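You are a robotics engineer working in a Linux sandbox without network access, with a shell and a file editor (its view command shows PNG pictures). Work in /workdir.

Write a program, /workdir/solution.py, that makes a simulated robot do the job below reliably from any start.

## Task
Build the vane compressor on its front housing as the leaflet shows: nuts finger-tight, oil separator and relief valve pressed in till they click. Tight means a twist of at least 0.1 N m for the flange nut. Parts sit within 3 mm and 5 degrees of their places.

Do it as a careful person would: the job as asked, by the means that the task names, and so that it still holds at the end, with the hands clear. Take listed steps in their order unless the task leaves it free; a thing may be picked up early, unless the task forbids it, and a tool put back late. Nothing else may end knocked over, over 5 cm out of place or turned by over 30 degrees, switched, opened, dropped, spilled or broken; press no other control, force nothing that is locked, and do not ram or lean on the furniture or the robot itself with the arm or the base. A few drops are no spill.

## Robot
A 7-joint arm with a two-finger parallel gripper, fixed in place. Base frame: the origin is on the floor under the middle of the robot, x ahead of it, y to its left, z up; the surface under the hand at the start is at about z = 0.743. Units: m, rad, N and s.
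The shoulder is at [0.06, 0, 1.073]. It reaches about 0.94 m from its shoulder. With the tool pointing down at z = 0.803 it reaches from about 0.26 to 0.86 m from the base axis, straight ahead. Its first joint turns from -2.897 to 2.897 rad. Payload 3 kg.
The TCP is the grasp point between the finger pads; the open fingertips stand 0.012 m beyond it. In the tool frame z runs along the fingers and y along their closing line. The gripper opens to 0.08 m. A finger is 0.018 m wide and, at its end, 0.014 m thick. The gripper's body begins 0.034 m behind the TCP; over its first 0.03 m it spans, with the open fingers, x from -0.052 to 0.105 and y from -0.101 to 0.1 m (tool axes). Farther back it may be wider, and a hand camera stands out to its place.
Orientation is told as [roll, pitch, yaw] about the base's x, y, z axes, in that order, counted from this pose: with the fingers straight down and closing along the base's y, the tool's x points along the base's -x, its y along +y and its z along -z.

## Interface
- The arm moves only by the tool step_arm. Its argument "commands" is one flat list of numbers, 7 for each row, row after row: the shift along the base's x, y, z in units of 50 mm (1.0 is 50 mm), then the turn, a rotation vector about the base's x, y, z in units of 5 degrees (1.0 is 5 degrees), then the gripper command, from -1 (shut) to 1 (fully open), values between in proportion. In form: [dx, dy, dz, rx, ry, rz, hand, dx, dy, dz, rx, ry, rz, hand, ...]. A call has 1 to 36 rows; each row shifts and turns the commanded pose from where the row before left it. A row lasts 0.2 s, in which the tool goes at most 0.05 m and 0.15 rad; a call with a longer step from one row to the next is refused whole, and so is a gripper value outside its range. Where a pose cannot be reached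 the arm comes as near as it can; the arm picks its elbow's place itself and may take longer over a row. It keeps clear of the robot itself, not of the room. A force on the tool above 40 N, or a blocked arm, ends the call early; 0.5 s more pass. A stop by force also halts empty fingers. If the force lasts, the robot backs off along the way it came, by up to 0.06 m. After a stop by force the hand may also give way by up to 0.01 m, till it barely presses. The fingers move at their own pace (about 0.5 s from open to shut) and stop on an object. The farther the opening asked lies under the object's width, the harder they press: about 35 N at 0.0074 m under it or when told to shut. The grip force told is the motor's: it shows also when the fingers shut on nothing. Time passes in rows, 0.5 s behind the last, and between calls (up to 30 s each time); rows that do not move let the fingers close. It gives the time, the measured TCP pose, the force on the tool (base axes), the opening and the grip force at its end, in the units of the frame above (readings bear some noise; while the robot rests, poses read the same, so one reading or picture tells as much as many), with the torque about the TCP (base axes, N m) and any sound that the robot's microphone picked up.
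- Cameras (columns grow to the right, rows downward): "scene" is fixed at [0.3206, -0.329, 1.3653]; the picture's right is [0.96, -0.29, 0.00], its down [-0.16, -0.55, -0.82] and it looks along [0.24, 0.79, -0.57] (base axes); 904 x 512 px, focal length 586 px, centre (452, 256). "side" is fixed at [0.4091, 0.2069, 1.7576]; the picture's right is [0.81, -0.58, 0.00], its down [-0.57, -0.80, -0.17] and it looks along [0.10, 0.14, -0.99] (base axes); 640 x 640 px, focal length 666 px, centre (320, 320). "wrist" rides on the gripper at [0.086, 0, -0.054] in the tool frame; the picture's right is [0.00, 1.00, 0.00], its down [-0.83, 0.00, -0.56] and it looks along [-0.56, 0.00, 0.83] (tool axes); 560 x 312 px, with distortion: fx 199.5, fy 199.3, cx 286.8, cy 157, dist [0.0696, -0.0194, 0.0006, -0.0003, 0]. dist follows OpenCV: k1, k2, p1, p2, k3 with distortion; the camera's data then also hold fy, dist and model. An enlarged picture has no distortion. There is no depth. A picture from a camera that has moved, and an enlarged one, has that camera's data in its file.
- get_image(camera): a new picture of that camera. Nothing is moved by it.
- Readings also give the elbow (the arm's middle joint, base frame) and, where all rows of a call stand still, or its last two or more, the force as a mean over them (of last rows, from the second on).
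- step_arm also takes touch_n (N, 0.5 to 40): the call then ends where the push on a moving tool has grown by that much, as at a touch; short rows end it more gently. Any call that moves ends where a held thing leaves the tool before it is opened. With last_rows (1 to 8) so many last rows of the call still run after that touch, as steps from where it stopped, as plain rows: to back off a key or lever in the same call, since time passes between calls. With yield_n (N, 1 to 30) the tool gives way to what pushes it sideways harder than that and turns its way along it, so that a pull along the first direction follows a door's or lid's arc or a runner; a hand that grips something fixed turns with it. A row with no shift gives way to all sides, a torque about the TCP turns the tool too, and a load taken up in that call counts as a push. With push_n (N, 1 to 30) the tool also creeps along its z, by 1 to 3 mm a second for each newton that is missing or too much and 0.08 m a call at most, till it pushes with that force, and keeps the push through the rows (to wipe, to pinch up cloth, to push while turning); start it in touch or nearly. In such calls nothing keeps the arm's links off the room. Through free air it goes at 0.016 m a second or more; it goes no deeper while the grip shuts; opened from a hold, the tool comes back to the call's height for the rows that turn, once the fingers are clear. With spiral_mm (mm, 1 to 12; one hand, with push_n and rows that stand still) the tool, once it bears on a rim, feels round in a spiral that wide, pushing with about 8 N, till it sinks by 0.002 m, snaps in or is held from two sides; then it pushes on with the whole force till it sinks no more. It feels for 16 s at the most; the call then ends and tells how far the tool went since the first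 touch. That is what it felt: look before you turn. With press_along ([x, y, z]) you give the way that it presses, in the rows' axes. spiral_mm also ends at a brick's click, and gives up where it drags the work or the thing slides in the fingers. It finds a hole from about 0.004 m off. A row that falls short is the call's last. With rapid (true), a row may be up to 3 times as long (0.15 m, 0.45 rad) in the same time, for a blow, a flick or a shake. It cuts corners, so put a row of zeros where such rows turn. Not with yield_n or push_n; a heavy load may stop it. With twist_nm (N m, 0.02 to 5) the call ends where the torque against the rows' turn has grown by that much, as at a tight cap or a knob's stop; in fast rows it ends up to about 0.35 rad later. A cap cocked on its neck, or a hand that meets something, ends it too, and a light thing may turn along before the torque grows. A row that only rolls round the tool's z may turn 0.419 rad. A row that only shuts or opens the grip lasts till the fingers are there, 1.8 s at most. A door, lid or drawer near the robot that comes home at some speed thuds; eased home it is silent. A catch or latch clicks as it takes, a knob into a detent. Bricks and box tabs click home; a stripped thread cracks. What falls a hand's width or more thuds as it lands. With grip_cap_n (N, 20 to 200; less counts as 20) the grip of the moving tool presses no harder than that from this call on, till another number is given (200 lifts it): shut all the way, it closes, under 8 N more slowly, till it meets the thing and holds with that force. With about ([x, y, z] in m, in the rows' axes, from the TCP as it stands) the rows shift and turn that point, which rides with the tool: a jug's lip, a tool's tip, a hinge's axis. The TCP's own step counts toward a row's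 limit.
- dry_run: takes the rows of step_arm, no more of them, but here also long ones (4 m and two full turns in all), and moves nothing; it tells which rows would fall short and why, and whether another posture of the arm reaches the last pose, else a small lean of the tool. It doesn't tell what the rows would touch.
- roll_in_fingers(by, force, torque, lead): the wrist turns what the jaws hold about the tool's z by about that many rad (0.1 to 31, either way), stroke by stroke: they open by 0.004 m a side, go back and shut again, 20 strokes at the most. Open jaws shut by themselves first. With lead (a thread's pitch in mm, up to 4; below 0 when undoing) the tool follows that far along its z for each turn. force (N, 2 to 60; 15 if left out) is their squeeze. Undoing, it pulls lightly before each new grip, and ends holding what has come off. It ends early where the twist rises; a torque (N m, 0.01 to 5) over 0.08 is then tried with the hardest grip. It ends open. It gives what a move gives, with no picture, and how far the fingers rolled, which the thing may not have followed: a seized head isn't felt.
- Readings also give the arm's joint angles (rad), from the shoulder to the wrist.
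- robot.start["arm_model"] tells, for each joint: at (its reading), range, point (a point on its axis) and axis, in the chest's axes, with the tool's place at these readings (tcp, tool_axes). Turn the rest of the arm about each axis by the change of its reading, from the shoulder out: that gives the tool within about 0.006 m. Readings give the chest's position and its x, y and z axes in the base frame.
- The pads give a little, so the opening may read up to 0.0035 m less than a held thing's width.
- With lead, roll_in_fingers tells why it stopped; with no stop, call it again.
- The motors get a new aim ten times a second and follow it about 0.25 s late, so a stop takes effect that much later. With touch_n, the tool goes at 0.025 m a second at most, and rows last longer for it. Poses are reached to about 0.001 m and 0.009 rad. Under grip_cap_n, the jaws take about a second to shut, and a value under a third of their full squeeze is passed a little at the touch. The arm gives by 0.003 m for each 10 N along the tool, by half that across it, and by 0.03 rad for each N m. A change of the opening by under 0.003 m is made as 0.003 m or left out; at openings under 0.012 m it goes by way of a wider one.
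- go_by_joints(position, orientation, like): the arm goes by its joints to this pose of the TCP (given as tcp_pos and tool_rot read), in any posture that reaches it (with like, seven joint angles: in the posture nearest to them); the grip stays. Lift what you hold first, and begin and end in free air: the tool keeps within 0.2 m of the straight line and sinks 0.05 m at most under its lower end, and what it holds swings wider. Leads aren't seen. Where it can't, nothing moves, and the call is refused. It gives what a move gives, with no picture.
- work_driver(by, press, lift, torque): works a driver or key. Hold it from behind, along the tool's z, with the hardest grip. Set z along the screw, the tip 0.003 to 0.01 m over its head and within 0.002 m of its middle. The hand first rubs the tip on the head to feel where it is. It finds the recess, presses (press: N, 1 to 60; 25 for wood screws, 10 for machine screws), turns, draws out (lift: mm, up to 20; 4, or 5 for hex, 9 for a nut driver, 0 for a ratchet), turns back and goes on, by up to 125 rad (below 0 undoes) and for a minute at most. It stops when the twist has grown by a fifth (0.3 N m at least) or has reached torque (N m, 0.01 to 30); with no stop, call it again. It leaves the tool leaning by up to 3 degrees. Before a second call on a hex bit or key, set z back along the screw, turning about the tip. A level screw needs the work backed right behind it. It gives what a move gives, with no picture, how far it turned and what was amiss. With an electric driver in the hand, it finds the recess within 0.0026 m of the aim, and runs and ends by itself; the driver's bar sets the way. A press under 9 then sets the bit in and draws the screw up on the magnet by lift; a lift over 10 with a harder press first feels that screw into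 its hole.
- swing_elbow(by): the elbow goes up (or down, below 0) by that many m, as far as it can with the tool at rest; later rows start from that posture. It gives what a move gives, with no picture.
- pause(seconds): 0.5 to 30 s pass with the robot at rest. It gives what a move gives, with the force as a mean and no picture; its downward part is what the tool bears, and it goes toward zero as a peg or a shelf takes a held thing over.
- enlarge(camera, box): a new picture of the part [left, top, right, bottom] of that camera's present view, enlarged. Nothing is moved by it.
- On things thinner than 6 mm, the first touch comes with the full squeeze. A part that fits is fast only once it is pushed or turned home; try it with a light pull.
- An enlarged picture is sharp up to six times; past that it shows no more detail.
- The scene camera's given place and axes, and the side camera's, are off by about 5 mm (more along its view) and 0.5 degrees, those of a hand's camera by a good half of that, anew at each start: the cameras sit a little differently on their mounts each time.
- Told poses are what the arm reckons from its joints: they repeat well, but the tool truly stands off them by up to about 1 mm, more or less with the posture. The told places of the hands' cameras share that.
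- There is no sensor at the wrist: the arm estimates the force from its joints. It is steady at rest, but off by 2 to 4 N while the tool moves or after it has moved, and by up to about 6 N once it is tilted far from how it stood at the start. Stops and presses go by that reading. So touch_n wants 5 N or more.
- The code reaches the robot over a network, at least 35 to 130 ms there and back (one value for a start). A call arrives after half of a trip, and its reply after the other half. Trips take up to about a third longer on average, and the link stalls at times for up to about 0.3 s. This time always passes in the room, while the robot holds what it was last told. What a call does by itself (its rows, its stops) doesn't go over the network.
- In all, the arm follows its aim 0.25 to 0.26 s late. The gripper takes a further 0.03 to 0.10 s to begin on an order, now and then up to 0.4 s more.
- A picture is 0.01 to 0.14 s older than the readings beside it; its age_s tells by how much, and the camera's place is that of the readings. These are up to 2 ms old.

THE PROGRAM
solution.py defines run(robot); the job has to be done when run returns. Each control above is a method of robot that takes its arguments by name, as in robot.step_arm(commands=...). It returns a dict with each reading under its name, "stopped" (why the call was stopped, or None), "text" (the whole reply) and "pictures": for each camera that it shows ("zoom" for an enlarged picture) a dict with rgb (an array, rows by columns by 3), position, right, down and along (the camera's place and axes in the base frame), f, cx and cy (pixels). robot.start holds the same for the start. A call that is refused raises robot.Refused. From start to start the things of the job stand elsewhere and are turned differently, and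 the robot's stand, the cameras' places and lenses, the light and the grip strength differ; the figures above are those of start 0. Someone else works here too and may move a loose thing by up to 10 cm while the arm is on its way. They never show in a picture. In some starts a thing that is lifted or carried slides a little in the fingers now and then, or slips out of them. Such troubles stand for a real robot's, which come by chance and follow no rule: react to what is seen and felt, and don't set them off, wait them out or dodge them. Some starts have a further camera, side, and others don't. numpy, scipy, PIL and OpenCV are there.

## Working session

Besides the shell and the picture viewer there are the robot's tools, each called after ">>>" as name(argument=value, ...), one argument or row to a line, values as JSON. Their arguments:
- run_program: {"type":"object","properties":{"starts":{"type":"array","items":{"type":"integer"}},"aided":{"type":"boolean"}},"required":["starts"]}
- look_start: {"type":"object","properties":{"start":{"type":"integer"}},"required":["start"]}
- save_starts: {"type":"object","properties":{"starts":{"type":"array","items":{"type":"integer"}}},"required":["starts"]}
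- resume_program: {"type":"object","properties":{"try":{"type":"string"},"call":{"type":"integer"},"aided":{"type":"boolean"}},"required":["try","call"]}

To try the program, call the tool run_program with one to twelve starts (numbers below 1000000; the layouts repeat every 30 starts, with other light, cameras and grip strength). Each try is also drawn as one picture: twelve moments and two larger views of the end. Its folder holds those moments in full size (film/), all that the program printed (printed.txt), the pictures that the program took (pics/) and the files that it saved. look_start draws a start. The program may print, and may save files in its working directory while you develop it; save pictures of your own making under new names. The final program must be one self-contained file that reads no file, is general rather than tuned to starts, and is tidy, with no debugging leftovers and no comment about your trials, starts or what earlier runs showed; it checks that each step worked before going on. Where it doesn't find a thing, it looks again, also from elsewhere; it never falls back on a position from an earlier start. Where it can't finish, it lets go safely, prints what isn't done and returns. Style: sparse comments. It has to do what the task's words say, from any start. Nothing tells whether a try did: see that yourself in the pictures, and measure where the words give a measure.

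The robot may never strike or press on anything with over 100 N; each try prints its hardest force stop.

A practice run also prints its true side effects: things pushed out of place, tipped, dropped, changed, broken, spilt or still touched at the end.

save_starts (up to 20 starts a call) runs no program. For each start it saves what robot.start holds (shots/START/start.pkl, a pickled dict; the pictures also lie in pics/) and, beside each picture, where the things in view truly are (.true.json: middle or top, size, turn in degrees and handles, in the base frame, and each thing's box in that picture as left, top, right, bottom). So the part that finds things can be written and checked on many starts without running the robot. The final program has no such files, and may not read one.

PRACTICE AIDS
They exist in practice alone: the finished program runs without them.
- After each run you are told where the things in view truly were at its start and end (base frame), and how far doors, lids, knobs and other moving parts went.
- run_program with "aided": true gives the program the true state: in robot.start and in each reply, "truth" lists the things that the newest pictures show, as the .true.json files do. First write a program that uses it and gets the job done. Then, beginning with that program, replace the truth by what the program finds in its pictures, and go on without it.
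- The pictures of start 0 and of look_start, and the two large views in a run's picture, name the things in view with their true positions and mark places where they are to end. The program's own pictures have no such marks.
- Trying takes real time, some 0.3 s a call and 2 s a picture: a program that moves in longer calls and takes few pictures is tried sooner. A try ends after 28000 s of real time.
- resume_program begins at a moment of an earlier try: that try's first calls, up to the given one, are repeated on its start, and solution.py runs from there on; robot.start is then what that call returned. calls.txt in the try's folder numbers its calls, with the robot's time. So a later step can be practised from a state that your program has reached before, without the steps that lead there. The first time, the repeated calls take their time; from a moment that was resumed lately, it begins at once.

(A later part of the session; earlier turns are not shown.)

View /tmp/m2.png

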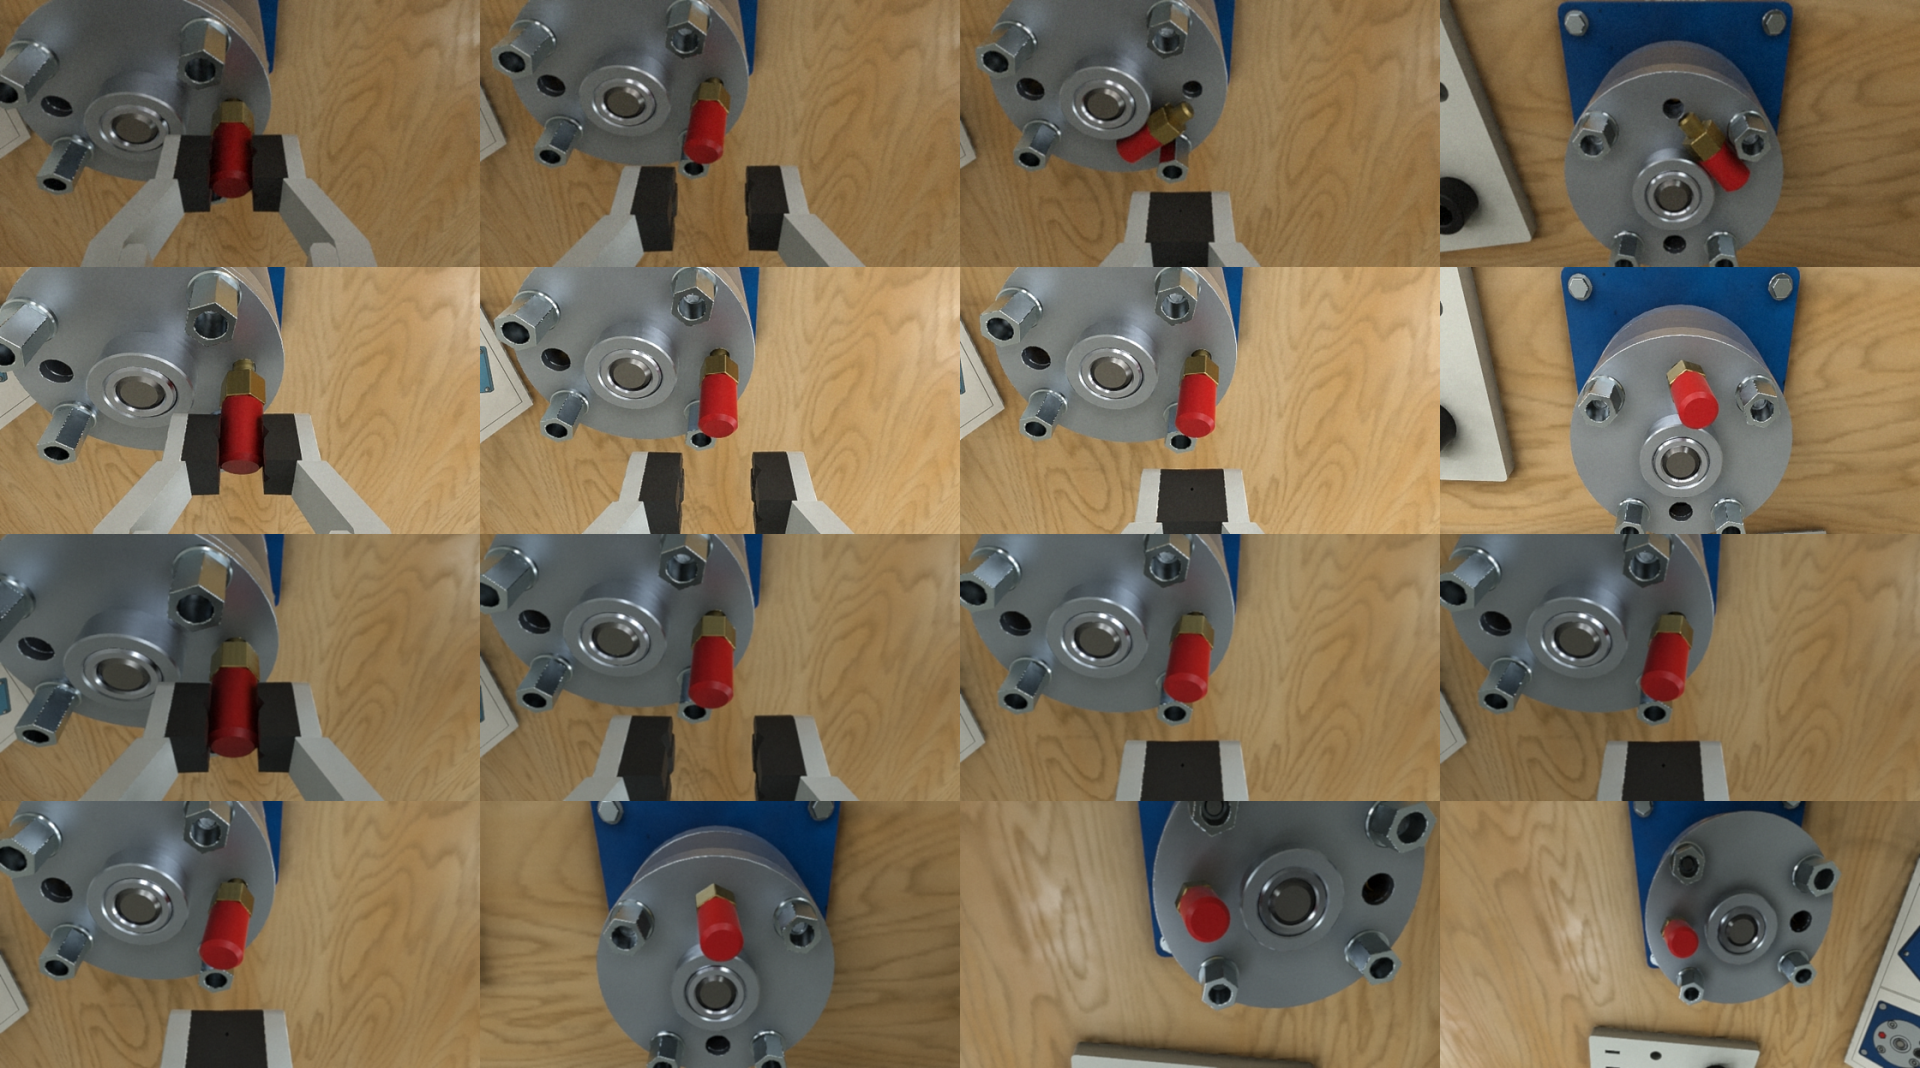

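```bash
cd /workdir; grep -l "relief valve is not on its seat\|separator is not on its seat" runs/0[3-6]*/printed.txt; echo; sed -n 1935,1996p solution.py; grep -n "VALVE\|SEPARATOR" solution.py | cut -c1-200
```

```text
runs/036_start15/printed.txt
runs/037_start20/printed.txt
runs/037_start21/printed.txt
runs/039_start66/printed.txt
runs/050_start66/printed.txt
runs/063_start1216/printed.txt
runs/064_start1279/printed.txt
runs/064_start1389/printed.txt

        else:
            arm.settle(tool, tolerance=0.8, tries=2)
        with suppress(Blocked):
            arm.grip(0)
        if abs(arm.gap + 1 - plan.grasp.width) > 2:
            if part.setbacks > 1 and arm.gap < 2:
                self.miss(part, part.centre)
            arm.grip(plan.opening)
            raise Setback(f'the grip on the {shape.name} failed')
        self.planner.thwarted.clear()
        error = inv(tool) @ arm.pose
        arm.grasp = plan.grasp.pose @ shift(error[0, 3], 0, error[2, 3]) @ turn(EY * error[0, 2])
        arm.held, arm.held_gap, arm.clicks, self.width = part, arm.gap, 0, plan.grasp.width
        way = self.planner.way_clear(part)
        if way.any():
            arm.nudge(way, 3, touch_n=18)
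            arm.wary = True
            arm.work_free()
        else:
            arm.nudge(20 * EZ, 8)
        return plan.seat

    def recheck(self, part):
        """Measures a part afresh just before it is taken."""
        shape, screens = part.shape, self.bench.others(part)
        view = self.arm.look(part.centre, shape.radius + 8)
        sight = spin(heading(part.centre - view.eye))
        poses = [refine(shape, part.pose, [view], slack, sight, screens) for slack in (RESTING, SIDEWAYS)]
        stances = headings(shape, placed(part.pose, EZ * part.pose[2, 3]), shape.fold if tilt(part.pose) < 0.05 else 1)
        fits = [(match(shape, p, [view], screens), p) for p in poses]
        fits += detect(shape, view, stances, part.centre, 10, screens=screens)
        score, pose = max(fits, key=lambda f: f[0] - 0.03 * norm(apply(f[1], shape.middle) - part.centre))
        pose = nearest_twin(shape, pose, part.pose)
        if score < 0.4:
            if shape not in RACKED or not self.survey.follow_tray():
                self.miss(part, part.centre)
            raise Setback(f'the {shape.name} is no longer where it was')
        # The flange of an upturned nut hides which way its flats face.
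        part.pose = placed(part.pose, pose[:3, 3]) if shape is NUT and tilt(pose) > 3 else pose

    def deliver(self, target, seat):
        """Brings the held part to the target, or else to a rest; returns it if it is now on its seat."""
        part = self.arm.held
        for place in itertools.chain([target], self.rests(part)):
            for attempt in range(3):
                goal, opening = self.line_up(place)
                if goal is None:
                    break
                if self.lead_in(place, goal, attempt):
                    if place is seat:
                        with suppress(Blocked):
                            self.fasten(part, seat)
                    self.let_go(opening)
                    if isinstance(place, Spot):
                        self.detours += 1
                        self.miss(part, place.point)
                    elif place is not seat:
                        part.pose = place.pose
                    return part if place is seat else None
        self.set_down()
        return None

293:SEPARATOR_PORT, VALVE_PORT = (0, 34), (0, -35)
323:    [rod(12.25, 10, 25.51), rod(9, -0.01, 10.01, weight=0), rod(5.8, -0.01, 14.01, where=SEPARATOR_PORT),
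324:     rod(4.25, -0.01, 14.01, where=VALVE_PORT)] + [rod(4.5, -0.01, 14.01, where=p) for p in STUDS])
328:VALVE = Shape(
332:SEPARATOR = Shape(
336:RACKED = {VANE: [(-57, 26 * k, 5) for k in range(-2, 3)], VALVE: [(-7, -44, 10)], SEPARATOR: [(55, -43.5, 10)]}
341:    + [rod(7, 9, TRAY_TOP + 1, where=p[:2], weight=0) for p in RACKED[VALVE] + RACKED[SEPARATOR]])
984:        self.slack = shape in (BEARING, NUT, VALVE, SEPARATOR)
1119:    VALVE: [(ON_SIDE, 1), (ON_HEAD, 6)],
1120:    SEPARATOR: [(ON_SIDE, 1), (ON_HEAD, 0)],
1503:        VALVE: [pinches(14, (18, 36.5), (12, 23, 28), spin(k * 15 * DEG), overhangs=(5.8,)) for k in range(4)],
1504:        SEPARATOR: [pinches(22, (8, 41.5), (14, 23, 28), overhangs=(9.5,))]}[shape]
1514:    rolls = (shape.fold == 0 or shape in (NUT, VALVE)) and abs(pose[2, 2]) < 0.98
1515:    sides = 24 if shape is VALVE else 1
1573:        rocks = {BEARING: (0, 12, 24), NUT: (0, 10, 20), VANE: (), VALVE: (), SEPARATOR: ()}.get(shape, (0,))
1743:    + [(VALVE, PLATE, shift(*VALVE_PORT, 6), 8, (8, 2.2), PLATE),
1744:       (SEPARATOR, PLATE, shift(*SEPARATOR_PORT, 6), 8, (8, 4), PLATE)])
1745:SNAP_FITS = (VALVE, SEPARATOR)
```

```bash
cd /workdir; cat dev/debug.py; sed -n 1530,1585p solution.py; sed -n 860,927p solution.py
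```

```text
import time as _time, pickle as _pickle, traceback as _tb, os as _os
np.set_printoptions(suppress=True, linewidth=220, precision=2)
_t0 = _time.time(); _shown = [0]; _robot = [None]
def note(*a): print(f'[{_time.time() - _t0:.0f}s #{getattr(_robot[0], "_n", 0)}]', *a, flush=True)
def desc(p): return f"({p[0,3]:.1f},{p[1,3]:.1f},{p[2,3]:.1f}) yaw {heading(p[:,0])/DEG:.1f} tilt {tilt(p)/DEG:.1f}"
def show(v, items, screens=(), text=''):
    im = np.clip(v.rgb[..., ::-1], 0, 255).astype(np.uint8).copy()
    raw = cv2.imencode('.png', np.clip(v.rgb / v.camera.gain + .5, 0, 255).astype(np.uint8))[1]
    for i, (shape, pose) in enumerate(items):
        e, s = v.features(shape, pose, list(screens) + (items[:i] if text == 'hover' else []))
        for u in v.trace(e, pose)[1]: cv2.circle(im, tuple(int(x) for x in np.clip(u * 16, -1e6, 1e6)), 7, [(0,255,0),(255,0,255),(255,255,0),(0,0,255)][i % 4], -1, cv2.LINE_AA, 4)
    _shown[0] += 1
    label = f'{_shown[0]} {text}'
    cv2.putText(im, label, (4, 18), 0, .6, (0,0,0), 3); cv2.putText(im, label, (4, 18), 0, .6, (0,255,255), 1)
    name = f'v{_shown[0]:03d}_{text.split()[0]}'
    cv2.imwrite(name + '.jpg', im)
    sc = lambda l: [(s.name, p) for s, p in l]
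    _pickle.dump(dict(raw=raw, told=v.told, f=v.f, centre=v.centre, mount=v.camera.mount, gain=v.camera.gain, own=sc(v.screens), items=sc(items), screens=sc(screens)), open(name + '.pkl', 'wb'))
    print('        <', name)
def checkpoint(b):
    a = b.arm
    _pickle.dump(dict(things=[(t.shape.name, t.pose.tolist(), t.loose, t.setbacks) for t in b.bench.things], table=float(b.bench.table), clutter=b.bench.clutter.round().astype(int).tolist(),
                      mount=a.camera.mount.tolist(), gain=a.camera.gain.tolist(), aim=a.aim.tolist(), opening=float(a.opening), done=b.done), open(f'ck{b.done:02d}.pkl', 'wb'))
    note('checkpoint', b.done, a.reading['joint angles'])
def after_step(b):
    checkpoint(b)
    if 'truth' not in b.arm.robot.start: return
    H = b.survey.housing.pose
    for t in b.arm.robot.get_image(camera='wrist')['truth']:
        q = apply(inv(H), np.array(t['centre']) * 1e3)
        if np.hypot(*q[:2]) < 60 and t['name'] == STEPS[b.done - 1][0].name: note('  TRUTH', t['name'], q.round(1), round(t['yaw'] - heading(H[:3, 0]) / DEG, 1), t['tilt'], np.array(t['foot_top_z']) * 1e3 - H[2, 3])
_run = run
def run(robot):
    _robot[0] = robot
    try: _run(robot)
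    except Exception: print(_tb.format_exc())
    import resource; note('END'); note('ODD peak MB', resource.getrusage(0).ru_maxrss // 1024, 'cpu', round(_time.process_time()))
    print('\n' * 2500)
class Seat:
    """Where a part goes, in its host's frame.

    mouth: the height over the seat at which the part begins to enter; depths: how far it is led in before
    it is let go, the deepest first; guide: the thing by which the camera finds the seat.
    """

    def __init__(self, shape, host, local, mouth, depths, guide=None):
        self.shape, self.host, self.local = shape, host, local
        self.mouth, self.depths, self.guide = mouth, depths, guide or host

    @property
    def pose(self):
        return self.host.pose @ self.local

    def depth(self, pose):
        return self.mouth + (apply(self.pose, self.shape.middle) - apply(pose, self.shape.middle))[2]

    def placements(self, grasp):
        """(cost, pose) pairs in which the part can be let go."""
        poses = [self.pose @ twin for twin in self.shape.twins()]
        if self.shape is NUT:
            square = tilt(grasp @ DOWN) < 4 * DEG and norm(grasp[:2, 3]) < 2.2 and np.cos(6 * heading(grasp[:3, 0])) > 0
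            poses = [pose for pose in poses if square and posture(pose @ grasp)[2] > 0]
        return [(0.01 * (self.depths[0] - depth), shift(z=self.mouth - depth) @ pose)
                for depth in self.depths for pose in poses]


class Spot:
    """A free place on the table, where a part is set down to be taken anew.

    lie: the way in which a lying part is to point, counted from the arm's reach.
    """
    depths, guide = (-2,), None

    def __init__(self, shape, point, lie):
        self.shape, self.point, self.lie = shape, point, lie

    def depth(self, pose):
        return self.point[2] - self.shape.lowest(pose)

    def placements(self, grasp):
        shape = self.shape
        rocks = {BEARING: (0, 12, 24), NUT: (0, 10, 20), VANE: (), VALVE: (), SEPARATOR: ()}.get(shape, (0,))
        stances = [(angle * DEG, spin(k * 15 * DEG) @ turn(grasp[:3, 1] * sign * angle * DEG))
                   for angle in rocks for sign in (1, -1) for k in range(24)]
        if shape in FALLEN:
            hinge = EX if abs(grasp[2, 1]) > 0.9 else grasp[:3, 1]
            # A vane on its edge is let go at a slant, so that it tips over flat.
            rolls = (25, -25) if shape is VANE and abs(hinge[1]) > 0.9 else (0,)
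            for angle, sign, roll in lattice((90, 115) if shape is NUT else (90,), (1, -1), rolls):
                lying = turn(hinge * sign * angle * DEG) @ spin(roll * DEG)
                stances.append((2 + angle * DEG, spin(heading(self.point) + self.lie - heading(lying[:3, 2])) @ lying))
        poses = [(cost, shift(*self.point - apply(s, shape.middle) * [1, 1, 0] - EZ * shape.lowest(s)) @ s)
                 for cost, s in stances]
        return [(cost + drop, shift(z=drop) @ pose) for cost, pose in poses for drop in (0, 4, 8, 12)]
                raise Blocked(why)
        return False

    def move(self, goal, step=40, **options):
        return self.follow(glide(self.aim, goal, step, eased=not options), **options)

    def nudge(self, vector, step=15, **options):
        return self.move(shift(*vector) @ self.aim, step, **options)

    def work_free(self):
        """If wary, rises by feel. A part that holds the hand back is let go; a caught hand backs out."""
        for _ in range(4):
            if not self.wary or not self.nudge(50 * EZ, 3, touch_n=18):
                self.wary = False
                return
            self.nudge(-4 * EZ, 2, touch_n=25)
            if self.held:
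                self.grip(self.gap + 8)
                raise Slipped(f'the {self.held.shape.name} was caught')
            self.nudge(-20 * self.aim[:3, 2] * [1, 1, 0], 3, touch_n=10)
        raise Blocked('the hand is caught')

    def travel(self, goal, opening=None):
        """Goes up, across and down to the goal; the fingers take the new opening once they are up."""
        opening = self.opening if opening is None else opening
        self.work_free()
        if self.cramped:
            self.park()
        gap = self.gap if self.held else opening
        for ascent, rest in self.bench.routes(self.aim, goal, gap, self.held, self.grasp):
            if self.can_follow(ascent + rest):
                if opening != self.opening:
                    self.follow(ascent)
                    self.opening, ascent = opening, []
                self.follow(ascent + rest)
                if self.is_off(goal, 3):
                    self.aim = self.pose
                    self.move(goal, 15)
                return
        raise Setback('no free way for the arm')

    def park(self):
        """Takes the hand up and back, and gives a cramped arm an easy posture there."""
        self.work_free()
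        azimuth, table, cramped = float(heading(self.aim[:3, 3])), self.bench.table, self.cramped
        point = polar(420, azimuth) + EZ * (table + 350)
        for goal in (shift(z=max(table + 240 - self.aim[2, 3], 0)) @ self.aim, tool_pose(point, azimuth)):
            with suppress(Blocked):
                self.move(goal, 25)
        if cramped:
            with suppress(self.robot.Refused):
                self.take(self.robot.go_by_joints(position=(point / 1000).tolist(), orientation=[0, 0, azimuth],
                                                  like=[azimuth, -0.6, 0, 2.5, 0, 1.2, 0]))
            self.aim, self.fell_short = self.pose, False

    def settle(self, goal, point=np.zeros(3), tolerance=0.6, tries=4):
        """Steers till a point that rides with the tool is where the goal pose has it."""
        self.follow(glide(self.aim, goal, 12) + [goal])
        for k in range(tries):
            miss, twist = apply(goal, point) - apply(self.pose, point), between(self.pose, goal)
            twist *= norm(twist) > 0.009
            if norm(miss * [1, 1, 0.6]) < tolerance + 0.06 * k and not twist.any():
                break
            miss -= np.cross(twist, goal[:3, :3] @ point)
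            self.aim = placed(turn(-0.8 * twist) @ self.aim, self.aim[:3, 3] - 0.75 * miss)
            self.follow([goal] * 2)

    def press(self, force, reach=45):
```

```bash
cd /workdir; cat dev/snaptest.py; grep -n "DBG" src/*.py | grep -i "press\|snap\|gauge\|lead\|grasp" | cut -c1-260; for r in 050_start66 060_start931 061_start931 062_start931; do echo == $r; ls runs/$r/ck*.pkl 2>/dev/null | tr '\n' ' '; awk '/checkpoint 16/,/checkpoint 17/' runs/$r/printed.txt | grep -v '^ *<' | cut -c1-200 | head -50; done
```

```text
_lead = Builder.lead_in
_todo = {VALVE: [('rim', 1.7, 0), ('rim', 1.8, 200), ('weak', 0, 0), ('topple', 1.7, 90), None, ('topple', 2.2, 180)], SEPARATOR: []}
def _lead_test(self, place, goal, attempt):
    arm = self.arm; todo = _todo[arm.held.shape]
    while todo and place.guide:
        job = todo.pop(0)
        if job is None: continue
        kind, r, a = job
        off = shift(*polar(r, heading(arm.pose[:3, 0]) + a * DEG)) @ goal
        if kind == 'topple':
            self.snap_in = lambda *a: True
            _lead(self, place, off, 0); del self.snap_in
            note('RESULT let go at', round(place.depth(arm.load_pose), 1))
            if place.depth(arm.load_pose) > 1.2: todo.insert(0, (kind, r + 0.7, a)); goal, _ = self.line_up(place); continue
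            return True
        if kind == 'rim': self.snap_in = lambda s, e, k: Builder.snap_in(self, s, -1, k)
        if kind == 'weak': arm.press = lambda f, *a: Arm.press(arm, min(f, 14), *a)
        ok = _lead(self, place, off, 0)
        self.__dict__.pop('snap_in', None); arm.__dict__.pop('press', None)
        note('RESULT', job, ok, round(place.depth(arm.load_pose), 1), arm.clicks)
        if ok:
            held = arm.held; tool = goal @ shift(z=35.5) @ spin(heading(-arm.grasp[:3, 0])) @ DOWN
            self.let_go(21)
            if kind == 'weak': note('RESULT finish', self.finish(held, place), arm.clicks); held.slack = True
            arm.travel(shift(z=25) @ tool, 21); arm.settle(tool); arm.grip(0); arm.held, arm.grasp = held, inv(goal) @ tool
        arm.nudge(16 * EZ, 2); arm.clicks = 0
        goal, _ = self.line_up(place)
    return _lead(self, place, goal, attempt)
Builder.lead_in = _lead_test
src/d_arm.py:245:            note('  press', round(reached[2, 3] - top, 1), round(reached[2, 3] - self.aim[2, 3], 1), self.force, round(self.gap, 1))  #DBG
src/h_job.py:205:        note('plan', round(plan.cost, 2), type(plan.seat).__name__, plan.seat is seat, 'part', desc(inv(self.survey.housing.pose) @ part.pose), 'grasp', desc(plan.grasp.pose @ DOWN), plan.opening, 'lean', round(tilt(plan.tool @ DOWN) / DEG), '
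src/h_job.py:222:        note('  gripped', round(arm.gap, 1), arm.reading['grasp_force'], arm.force)  #DBG
src/h_job.py:340:        if score < 0.5 or norm(d) > 1.2 or norm(between(pose, seen)) > 1.5 * DEG: note('  grasp now', f'{score:.2f}({d[0]:.1f},{d[1]:.1f},{d[2]:.1f}){norm(between(pose, seen)) / DEG:.1f}deg')  #DBG
src/h_job.py:503:            note('  gauge', np.array(evidence(shape, pose, [view], screens)), desc(inv(home) @ pose))  #DBG
src/h_job.py:513:            show(view, [(shape, pose)], screens, f'gauge {score:.2f} {pose[2, 3] - home[2, 3]:.1f}')  #DBG
src/h_job.py:514:            note('  gauged', round(score, 2), round(pose[2, 3] - home[2, 3], 1) + 0)  #DBG
src/h_job.py:539:        note('  pressed to', round(height, 1))  #DBG
== 050_start66
runs/050_start66/ck15.pkl runs/050_start66/ck16.pkl runs/050_start66/ck17.pkl runs/050_start66/ck18.pkl [684s #233] checkpoint 16 [-0.169, 0.278, 0.068, 2.149, -0.038, 0.717, -0.808]
[684s #233] ===== relief valve 16 1539.7
[687s #233] plan 0.41 Seat True part (248.0,-60.8,-52.0) yaw 84.0 tilt 0.0 grasp (0.0,0.0,35.5) yaw 0.0 tilt 0.0 28 lean 0 strain 0
[694s #235]   recheck 0.7 [-0.14  0.02 -0.  ] -0.7
[696s #238]   settled 0 [ 0.12 -0.04  0.08] [-0.1   0.44  0.45]
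[697s #239]   gripped 13.0 41.1 [-0.9  2.7  0.8]
[701s #241] ODD PLANT relief valve 60 135
[718s #247]   suspects [(0.48, '(-24.1,40.3,-45.1) yaw 140.1 tilt 90.0'), (0.41, '(-58.4,41.2,-52.0) yaw 146.2 tilt 0.0'), (0.4, '(-59.6,41.2,-52.0) yaw 98.0 tilt 0.0'), (0.37, '(-47.6,41.1,-14.0) yaw
[720s #248]   confirm relief valve [0.59] (-23.9,39.9,-45.1) yaw 90.6 tilt 90.0
[728s #252]   confirm relief valve [0.57] (-23.9,39.9,-45.1) yaw -90.5 tilt 90.0
[800s #253] ODD fish (-23.9,39.9,-45.1) yaw -90.5 tilt 90.0 (array([-0.95,  0.35,  0.  ]), np.float64(0.23080090487855365), np.float64(0.9909295715174771)) 0 30.009132810794995
[807s #258]   settled 1 [-0.15 -0.35  0.03] [-0.07  0.31 -0.2 ]
[810s #261]   settled 1 [ 0.66 -0.   -0.17] [-0.07  0.31 -0.2 ]
[811s #262] ODD fished [ 0.66 -0.    0.03] 14.6 [-0.1  1.9  3.1] [0.253, 1.141, -0.037, 1.159, -0.757, 1.555, -0.686]
stopped in row 7: the held thing left the tool; the commanded pose is now the measured one
[883s #264] ODD fish (-23.9,39.9,-45.1) yaw -90.5 tilt 90.0 (array([-1.05,  0.  ,  0.  ]), np.float64(0.2734905955978423), np.float64(1.297305731197054)) 0 27.0392855225532
[885s #268]   settled 0 [ 0.    0.07 -0.16] [ 0.52 -0.1  -0.31]
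[888s #270]   settled 0 [-0.2   0.37  0.04] [ 0.52 -0.1  -0.51]
[889s #271] ODD fished [-0.2   0.47  0.04] 0.0 [2.1 2.8 1.3] [0.302, 0.981, -0.075, 1.497, -0.997, 1.276, -0.693]
the relief valve lay where the fingers cannot take it
[897s #276]   suspects [(0.44, '(-63.5,33.0,-55.1) yaw 140.1 tilt 90.0'), (0.33, '(-84.5,29.4,-62.0) yaw 167.5 tilt 0.0'), (0.32, '(-84.4,29.4,-62.0) yaw 108.1 tilt 0.0'), (0.31, '(-111.2,48.0,-55.1) 
[901s #278]   confirm relief valve [0.58] (-62.1,28.0,-40.5) yaw 2.7 tilt 114.8
[906s #280]   confirm relief valve [0.57] (-62.0,27.8,-40.5) yaw 2.6 tilt 114.8
[913s #280] drag [-43.77 -10.45   0.  ] 80 (-79.2,81.5,-21.5) yaw -176.7 tilt 8.6 0
[923s #283]   on top [ 1.56  0.81 -2.78] [0.2 1.3 4.6]
[925s #284]   dragged [ 1.16 45.81 -5.08] [-0.8  0.7 -0.1] None
the relief valve lay where the fingers cannot take it
[930s #287]   suspects [(0.4, '(-66.0,31.1,-55.1) yaw 140.1 tilt 90.0'), (0.26, '(-119.8,44.1,-55.1) yaw 140.1 tilt 90.0'), (0.21, '(-104.3,6.1,-55.1) yaw 140.1 tilt 90.0'), (0.19, '(-78.5,10.3,-55.1)
[934s #289]   confirm relief valve [0.57] (-66.3,27.4,-47.7) yaw 7.9 tilt 102.1
[939s #291]   confirm relief valve [0.57] (-66.2,26.4,-47.7) yaw 7.4 tilt 102.1
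[941s #293] plan 6.17 Spot False part (-66.2,26.4,-47.7) yaw 7.4 tilt 102.1 grasp (-9.5,0.0,26.4) yaw 0.0 tilt 55.0 28 lean 47 strain 0.5
[944s #296]   recheck 0.65 [ 0.39 -0.18 -0.  ] -0.4
[946s #299]   settled 0 [0.38 0.6  0.  ] [ 0.16 -0.1  -0.37]
[947s #300]   gripped 13.2 41.5 [-0.4  2.9  2.5]
[958s #304]   in hand 0.37 [0.   0.22 0.48]
[958s #304]   grasp now 0.37(0.0,0.2,0.5)0.0deg
[961s #306]   settled 0 [-0.52  0.12  0.12] [ 0.07  0.3  -0.01]
[962s #307]   led in -0.6 of 0.0 False [0.5 1.1 6.9] [-0.58  0.12]
[969s #313]   suspects [(0.43, '(-111.9,-177.0,-55.1) yaw 140.1 tilt 90.0'), (0.24, '(-156.5,-175.9,-55.1) yaw 140.1 tilt 90.0'), (0.18, '(-161.7,-201.3,-55.1) yaw 140.1 tilt 90.0'), (0.16, '(-127.4,-
[971s #315]   confirm relief valve [0.63] (-111.2,-177.3,-55.0) yaw -51.3 tilt 90.0
[974s #317]   confirm relief valve [0.55] (-111.1,-177.4,-54.9) yaw 127.2 tilt 90.0
[975s #319] plan 2.79 Seat True part (-111.1,-177.4,-54.9) yaw 127.2 tilt 90.0 grasp (-9.3,0.0,27.1) yaw 0.0 tilt 45.0 28 lean 45 strain 0
[978s #322]   recheck 0.59 [-0.17 -0.06  0.  ] -0.4
[982s #327]   settled 1 [ 0.05 -0.17  0.04] [-0.38 -0.01  0.17]
[982s #328]   gripped 12.8 41.4 [ 1.4  3.7 -1.2]
[994s #332]   in hand 0.59 [ 0.    0.25 -2.49]
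[994s #332]   grasp now 0.59(0.0,0.3,-2.5)0.0deg
[994s #332]   drift end plate [0.48 0.94 0.3 ] [0.25 0.26 0.01] -0.0 yaw 136
[1013s #335]   in hand 0.58 [ 0.   -0.14 -0.33]
[1013s #335]   drift end plate [0.4  0.   0.53] [-1.06  0.25 -0.01] 0.0 yaw 77
== 060_start931
runs/060_start931/ck00.pkl runs/060_start931/ck01.pkl runs/060_start931/ck02.pkl runs/060_start931/ck03.pkl runs/060_start931/ck04.pkl runs/060_start931/ck05.pkl runs/060_start931/ck06.pkl runs/060_start931/ck07.pkl runs/060_start931/ck08.pkl runs/060_start931/ck09.pkl runs/060_start931/ck10.pkl runs/060_start931/ck11.pkl runs/060_start931/ck12.pkl runs/060_start931/ck13.pkl runs/060_start931/ck14.pkl runs/060_start931/ck15.pkl runs/060_start931/ck16.pkl [1397s #0] checkpoint 16 [-0.145, 0.281, -0.243, 2.183, 0.106, 0.693, -0.358]
[1397s #0]   TRUTH flange nut [23.2 34.  63.5] 51.0 0 [54.49 72.49]
[1397s #0]   TRUTH flange nut [-31.4 -26.7  63.5] 51.0 0 [54.49 72.49]
[1397s #0]   TRUTH flange nut [-23.7  33.2  63.5] -9.0 0 [54.49 72.49]
[1397s #0]   TRUTH flange nut [ 31.  -26.7  63.5] 51.0 0 [54.49 72.49]
[1401s #0]   settled 0 [ 0.25  0.31 -0.21] [0.2  0.04 0.18]
[1944s #0]   settled 0 [-0.18 -0.27 -0.31] [0.69 0.11 0.06]
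[2401s #0]   settled 0 [ 0.03 -0.47 -0.11] [ 0.36  0.26 -0.26]
[2852s #0]   settled 0 [-0.12 -0.05 -0.31] [-0.03  0.2   0.31]









































== 061_start931
runs/061_start931/ck16.pkl [1241s #0] checkpoint 16 [-0.145, 0.281, -0.243, 2.183, 0.106, 0.693, -0.358]
nut 0 left -51.0
   A 9.0 13.7 9.0 | 9.0 13.2 9.0 | -0.3
   B 10.0 13.0 10.0 | 9.0 13.0 9.0 | -0.5
   C 9.0 13.7 9.0 | 8.0 13.7 8.0 | -0.2
   G 10.0 13.0 10.0 | 9.0 13.7 9.0 | -0.9
   H 10.0 13.0 10.0 | 9.0 13.0 9.0 | -0.7
   A 9.0 13.7 9.0 | 9.0 13.2 9.0 | -0.3
   B 5.0 13.2 5.0 | 4.0 13.0 4.0 | -0.3
   C 4.0 13.7 4.0 | 3.0 13.7 3.0 | 0.2
   G 5.0 13.0 5.0 | 4.0 13.7 4.0 | -0.3
   H 4.0 13.0 4.0 | 4.0 13.0 4.0 | -0.6
nut 1 left -51.0
   A 6.0 13.4 6.0 | 5.0 13.2 5.0 | -0.7
   B 6.0 13.0 5.0 | 5.0 13.0 5.0 | -0.6
   C 5.0 13.7 5.0 | 5.0 13.7 5.0 | -0.0
   G 6.0 13.0 6.0 | 5.0 13.7 5.0 | -0.4
   H 6.0 13.0 6.0 | 5.0 13.0 5.0 | -0.2
   A 5.0 13.7 5.0 | 5.0 13.2 5.0 | -0.4
   B 6.0 13.0 6.0 | 5.0 13.0 5.0 | -0.3
   C 5.0 13.7 5.0 | 5.0 13.7 5.0 | -0.3
   G 6.0 13.2 6.0 | 5.0 13.0 5.0 | -0.3
   H 6.0 13.0 6.0 | 5.0 13.0 5.0 | 0.3
nut 2 left -111.0
   A 3.0 13.2 3.0 | 3.0 13.2 3.0 | -0.2
   B 3.0 13.0 3.0 | 3.0 13.0 3.0 | -0.2
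   C 3.0 13.7 3.0 | 2.0 13.7 2.0 | -0.5
   G 3.0 13.2 3.0 | 3.0 13.0 3.0 | -0.7
   H 3.0 13.0 3.0 | 3.0 13.2 3.0 | -0.0
   A 3.0 13.7 3.0 | 3.0 13.2 3.0 | -0.5
   B 3.0 13.0 3.0 | 2.0 13.2 2.0 | -0.1
   C 3.0 13.7 3.0 | 2.0 13.7 2.0 | -0.3
   G 3.0 13.2 3.0 | 3.0 13.0 3.0 | -0.3
   H 3.0 13.0 3.0 | 3.0 13.2 3.0 | -0.6
[3000s #0] off course [0.08 0.15 0.09] [0.   0.   0.02]
nut 3 left -51.0
   A 5.0 13.2 5.0 | 5.0 13.0 5.0 | -0.3
   B 5.0 13.0 5.0 | 4.0 13.0 4.0 | -0.4
   C 4.0 13.7 4.0 | 3.0 13.7 3.0 | -0.2
   G 5.0 13.2 5.0 | 4.0 13.7 4.0 | -0.0
   H 5.0 13.0 5.0 | 4.0 13.0 4.0 | -0.4
   A 4.0 13.7 4.0 | 4.0 13.2 4.0 | -0.1
   B 5.0 13.0 5.0 | 4.0 13.0 4.0 | -0.1
   C 4.0 13.7 4.0 | 4.0 13.7 4.0 | -0.1
   G 5.0 13.0 5.0 | 4.0 13.7 4.0 | -0.3
   H 5.0 13.0 5.0 | 4.0 13.0 4.0 | -0.2
== 062_start931
runs/062_start931/ck16.pkl runs/062_start931/ck17.pkl runs/062_start931/ck18.pkl [0s #0] checkpoint 16 [-0.145, 0.281, -0.243, 2.183, 0.106, 0.693, -0.358]
[0s #0] ===== relief valve 16 1109.4
[4s #0] plan 0.49 Seat True part (252.0,-42.5,-52.0) yaw 89.7 tilt 0.0 grasp (0.0,0.0,35.5) yaw 0.0 tilt 0.0 28 lean 0 strain 0
[7s #0]   recheck 0.77 [-0.26  0.26 -0.  ] -1.6
[9s #0]   settled 0 [ 0.35  0.21 -0.45] [0.49 0.22 0.17]
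[10s #0]   gripped 13.0 37.8 [-0.8  0.9  0.3]
[19s #0]   in hand 0.62 [ 0.   -0.28 -0.12]
[19s #0]   drift end plate [0.69 0.98 0.54] [-0.1  -0.64 -0.  ] 0.2 yaw 78
[28s #0]   settled 0 [ 0.14 -0.25 -0.18] [ 0.29 -0.06 -0.15]
[39s #0]   led in 1.4 of 8.0 True [-2.   0.7  2.9] [ 0.24 -0.15]
[39s #0]   press 0.0 0.0 [-2.   0.7  2.9] 13.0
[44s #0]   press -0.9 4.1 [-4.5  0.9 10. ] 13.0
[49s #0]   press -2.6 5.9 [-1.7  0.7 13.3] 13.0
[55s #0] heard snap
[55s #0]   press -6.6 4.5 [0.7 0.4 8.8] 13.0
[60s #0]   press -6.6 8.4 [-4.3  3.4 18.3] 13.0
[70s #0]   drift end plate [0.67 0.97 0.47] [-0.34 -0.71 -0.  ] -0.0 yaw 78
[70s #0]   gauge [0.71 0.93 0.93] (0.1,0.3,-0.0) yaw 59.8 tilt 0.0
[70s #0]      raised []
[70s #0]   gauged 0.71 0.0
[72s #0]   press 0.0 -0.7 [-0.4  1.3  0.3] 0.0
[77s #0]   press 0.0 4.3 [-4.4  2.6 10.6] 0.0
[82s #0]   press -0.1 9.2 [-4.5  3.1 19.9] 0.0
[88s #0]   press -0.1 12.5 [-7.7  4.3 28.3] 0.0
[93s #0]   press -0.1 13.5 [-7.1  2.7 29.8] 0.0
[100s #0]   pressed to 0.2
[103s #0]   drift end plate [0.71 0.96 0.49] [-0.24 -0.27 -0.  ] 0.1 yaw 78
[104s #0]   gauge [0.75 0.94 0.94] (-0.0,0.1,-0.0) yaw 6.4 tilt 0.0
[104s #0]      raised []
[104s #0]   gauged 0.75 0.0
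[104s #0] checkpoint 17 [-0.326, 0.218, -0.007, 2.231, 0.005, 0.698, -1.698]
```

```bash
cd /workdir; sed -n 1728,1835p solution.py; grep -n "def snap_in" -B22 -A18 src/h_job.py | cut -c1-220; sed -n 238,262p src/d_arm.py
```

```text
                     if tool is not None and self.arm.reaches(tool)), None)


# ---------------------------------------------------------------- job

# Each step: part, host, place in the host's frame, mouth, depths and guide (see Seat).
STEPS = (
    [(BEARING, HOUSING, shift(z=-15.5), 15.5, (2.5, 1.7), HOUSING),
     (CYLINDER, HOUSING, shift(), STUD_TOP, (STUD_TOP, 45), HOUSING),
     (ROTOR, HOUSING, shift(z=-38), 40, (40, 30), CYLINDER)]
    + [(VANE, ROTOR, spin(k * SLOT_PITCH) @ shift(18, 8, 38), 39.5, (24, 15, 7), ROTOR) for k in range(2, 7)]
    + [(SLEEVE, CYLINDER, shift(*p), 40, (22, 15, 9), CYLINDER) for p in SLEEVE_HOLES]
    + [(PLATE, HOUSING, shift(z=40), 26, (26, 18), CYLINDER),
       (BEARING, PLATE, shift(z=10), 15.5, (2.5, 1.7), PLATE)]
    + [(NUT, HOUSING, shift(*STUDS[k][:2], 54), STUD_TOP - 54, (1.5, 0), PLATE) for k in (0, 2, 1, 3)]
    + [(VALVE, PLATE, shift(*VALVE_PORT, 6), 8, (8, 2.2), PLATE),
       (SEPARATOR, PLATE, shift(*SEPARATOR_PORT, 6), 8, (8, 4), PLATE)])
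SNAP_FITS = (VALVE, SEPARATOR)
ATTEMPTS = 30
HANDY_LIES = (100, 60, -40)
HOVER = 12
FLUSH = 1.8
PRESS_FORCE = 31
FREE_THREAD = 36.3
SHAFT_GRIP = FINGERTIP + 88
NUT_GRIP = FINGERTIP + 13.3
STROKE, STROKE_END = 240 * DEG, -1.75


def turning_height(seat, free_turn):
    """A nut is turned by its top end, so that the open fingers pass over the plate's boss."""
    return seat.pose[2, 3] + NUT_GRIP + np.clip(free_turn * seat.mouth / FREE_THREAD, 0, 2.5)


class Builder:
    def __init__(self, robot):
        self.bench = Bench()
        self.arm = Arm(robot, self.bench)
        self.survey = Survey(self.arm, self.bench)
        self.planner = Planner(self.arm, self.bench)
        self.done = self.detours = 0
        self.width = 0.0
        self.last_seen = {}

    def build(self):
        self.survey.take_stock()
        fitted = {HOUSING: self.survey.housing}
        seated = {step[0]: [] for step in STEPS}
        for shape, host, local, mouth, depths, guide in STEPS:
            seat = Seat(shape, fitted[host], local, mouth, depths, fitted[guide])
            fitted[shape] = self.install(seat)
            seated[shape].append((seat, fitted[shape]))
            if shape is VANE:
                self.index_rotor(fitted[ROTOR], [vane for _, vane in seated[VANE]])
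            if shape is NUT and len(seated[NUT]) == len(STUDS):
                # Each nut slackens the earlier ones a little, so all get a second turn.
                for seat, nut in seated[NUT]:
                    nut.slack = True
                    self.install(seat, nut)
            self.done += 1

    def install(self, seat, part=None):
        arm, target, self.detours = self.arm, seat, 0
        for _ in range(ATTEMPTS):
            try:
                if not part:
                    target = target if arm.held else self.fetch(seat)
                    part = self.deliver(target, seat)
                if part and self.finish(part, seat):
                    part.loose = False
                    return part
                if part and part.loose:
                    part = None
            except Slipped as trouble:
                print(trouble)
                lost, part = arm.held or part, None
                where = apply(arm.load_pose, lost.shape.middle) if arm.held else lost.centre
                if arm.held and norm((where - seat.pose[:3, 3])[:2]) < 6:
                    part, lost.pose = lost, seat.pose
                else:
                    self.miss(lost, where)
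                arm.held = None
            except (Setback, arm.robot.Refused) as trouble:
                print(trouble)
        raise Unfinished(f'the {seat.shape.name} could not be fitted')

    def miss(self, part, where):
        self.bench.things.remove(part)
        self.last_seen[part.shape] = where

    def handiest(self, spots, part):
        """Spots for a part, those with room round them and within easy reach first."""
        things = [apply(pose, shape.feelers) for shape, pose in self.bench.others(part)]
        obstacles = np.vstack([self.bench.clutter] + things)
        crowded = np.maximum(135 - cKDTree(obstacles[:, :2]).query(spots[:, :2])[0], 0)
        remote = abs(norm(spots[:, :2], axis=1) - 520)
        return spots[np.argsort(0.1 * crowded ** 2 + 2 * remote + 0.3 * norm(spots - part.centre, axis=1))]

    def free_spot(self, part):
        spots = lattice(np.arange(-250, 151, 25), np.arange(-270, -89, 20), [-FACE_HEIGHT])
        return self.handiest(apply(self.survey.housing.pose, spots), part)[0]

    def rests(self, part):
        """Places where a part can be set down to be taken anew."""
        tray = self.survey.tray
        for place in RACKED[VANE] if part.shape is VANE else ():
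            if all(norm((t.centre - apply(tray.pose, place))[:2]) > 10 for t in self.bench.things if t is not part):
                yield Seat(VANE, tray, shift(*place), TRAY_TOP - place[2], (11, 7))
360-    def lead_in(self, place, goal, attempt):
361-        """Lowers the part by feel; True once it is far enough in to be let go."""
362-        arm, shape = self.arm, self.arm.held.shape
363-        depth, tool = place.depth(goal), goal @ arm.grasp
364-        foot = apply(inv(tool), apply(goal, shape.middle) - EZ * shape.middle[2])
365-        if not arm.move(shift(z=depth + 3) @ tool, 5, touch_n=12):
366-            arm.settle(shift(z=depth + 3) @ tool, foot)
367-            heights = np.r_[np.arange(depth + 2, depth - 6, -1.2), np.arange(depth - 6, 0, -3)]
368-            arm.follow([shift(z=h) @ tool for h in (*heights[heights > 0], 0, -0.7)], touch_n=8)
369-        else: note('ODD early touch', arm.force)  #DBG
370-        note('  led in', round(place.depth(arm.load_pose), 1), 'of', round(depth, 1), bool(arm.reading['stopped']), arm.force, (apply(arm.pose, foot) - apply(tool, foot))[:2])  #DBG
371-        enough = min(place.depths[-1], depth) - (2.5 if shape is NUT and attempt else 1)
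372-        if place.depth(arm.load_pose) < enough and place.guide:
373-            arm.press(9)
374-            note('  eased in', round(place.depth(arm.load_pose), 1))  #DBG
375-        if shape in SNAP_FITS and place.guide:
376-            return self.snap_in(place, enough, attempt)
377-        if place.depth(arm.load_pose) < enough and attempt and place.guide:
378-            arm.feel_in()
379-            note('  felt in', round(place.depth(arm.load_pose), 1), (apply(arm.pose, foot) - apply(tool, foot)) @ tool[:3, :3])  #DBG
380-        return place.depth(arm.load_pose) > enough
381-
382:    def snap_in(self, seat, enough, attempt):
383-        """Presses the held part; True once it clicks or is seen to stand upright in its port, not on the rim."""
384-        arm = self.arm
385-        for feeling in (False, True):
386-            if feeling:
387-                arm.feel_in()
388-                note('  felt in', round(seat.depth(arm.load_pose), 1), arm.clicks)  #DBG
389-            if seat.depth(arm.load_pose) > enough:
390-                arm.press(22, seat.mouth)
391-                if arm.clicks:
392-                    return True
393-                self.measure_grasp(arm.look(apply(arm.load_pose, seat.shape.middle), 45))
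394-                note('  no click', round(seat.depth(arm.load_pose), 1), round(tilt(arm.load_pose) / DEG, 1))  #DBG
395-                if tilt(arm.load_pose) < 10 * DEG and seat.depth(arm.load_pose) > 3 - 0.7 * attempt:
396-                    return True
397-        return False
398-
399-    def fasten(self, part, seat):
400-        if part.shape is BEARING:

    def press(self, force, reach=45):
        """Pushes down, giving way sideways, till the tool rests under the force or after a click; returns its pose."""
        bias, top, clicks = self.force * [1, 1, 0], self.pose[2, 3], self.clicks
        reached, still = self.pose, False
        for _ in range(16):
            load = self.force - bias
            note('  press', round(reached[2, 3] - top, 1), round(reached[2, 3] - self.aim[2, 3], 1), self.force, round(self.gap, 1))  #DBG
            if still and (load[2] > force - 2 or self.clicks > clicks) or reached[2, 3] < top - reach:
                break
            down = np.clip((force - load[2]) / STIFFNESS, still, 5)
            step = np.append(np.clip(load[:2] * 0.12, -1, 1), -down)
            try:
                self.follow([shift(*step * share) @ self.aim for share in (0.35, 0.7, 1)])
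            except Blocked:
                return min(reached, self.pose, key=lambda p: p[2, 3])
            reached, still = self.pose, reached[2, 3] - self.pose[2, 3] < 0.2
        self.move(placed(self.aim, self.pose[:3, 3]), 6)
        return reached

    def feel_in(self):
        with suppress(Blocked):
            self.follow([self.aim] * 2, push_n=8, spiral_mm=3, press_along=[0, 0, -1])
        self.aim = self.pose
```

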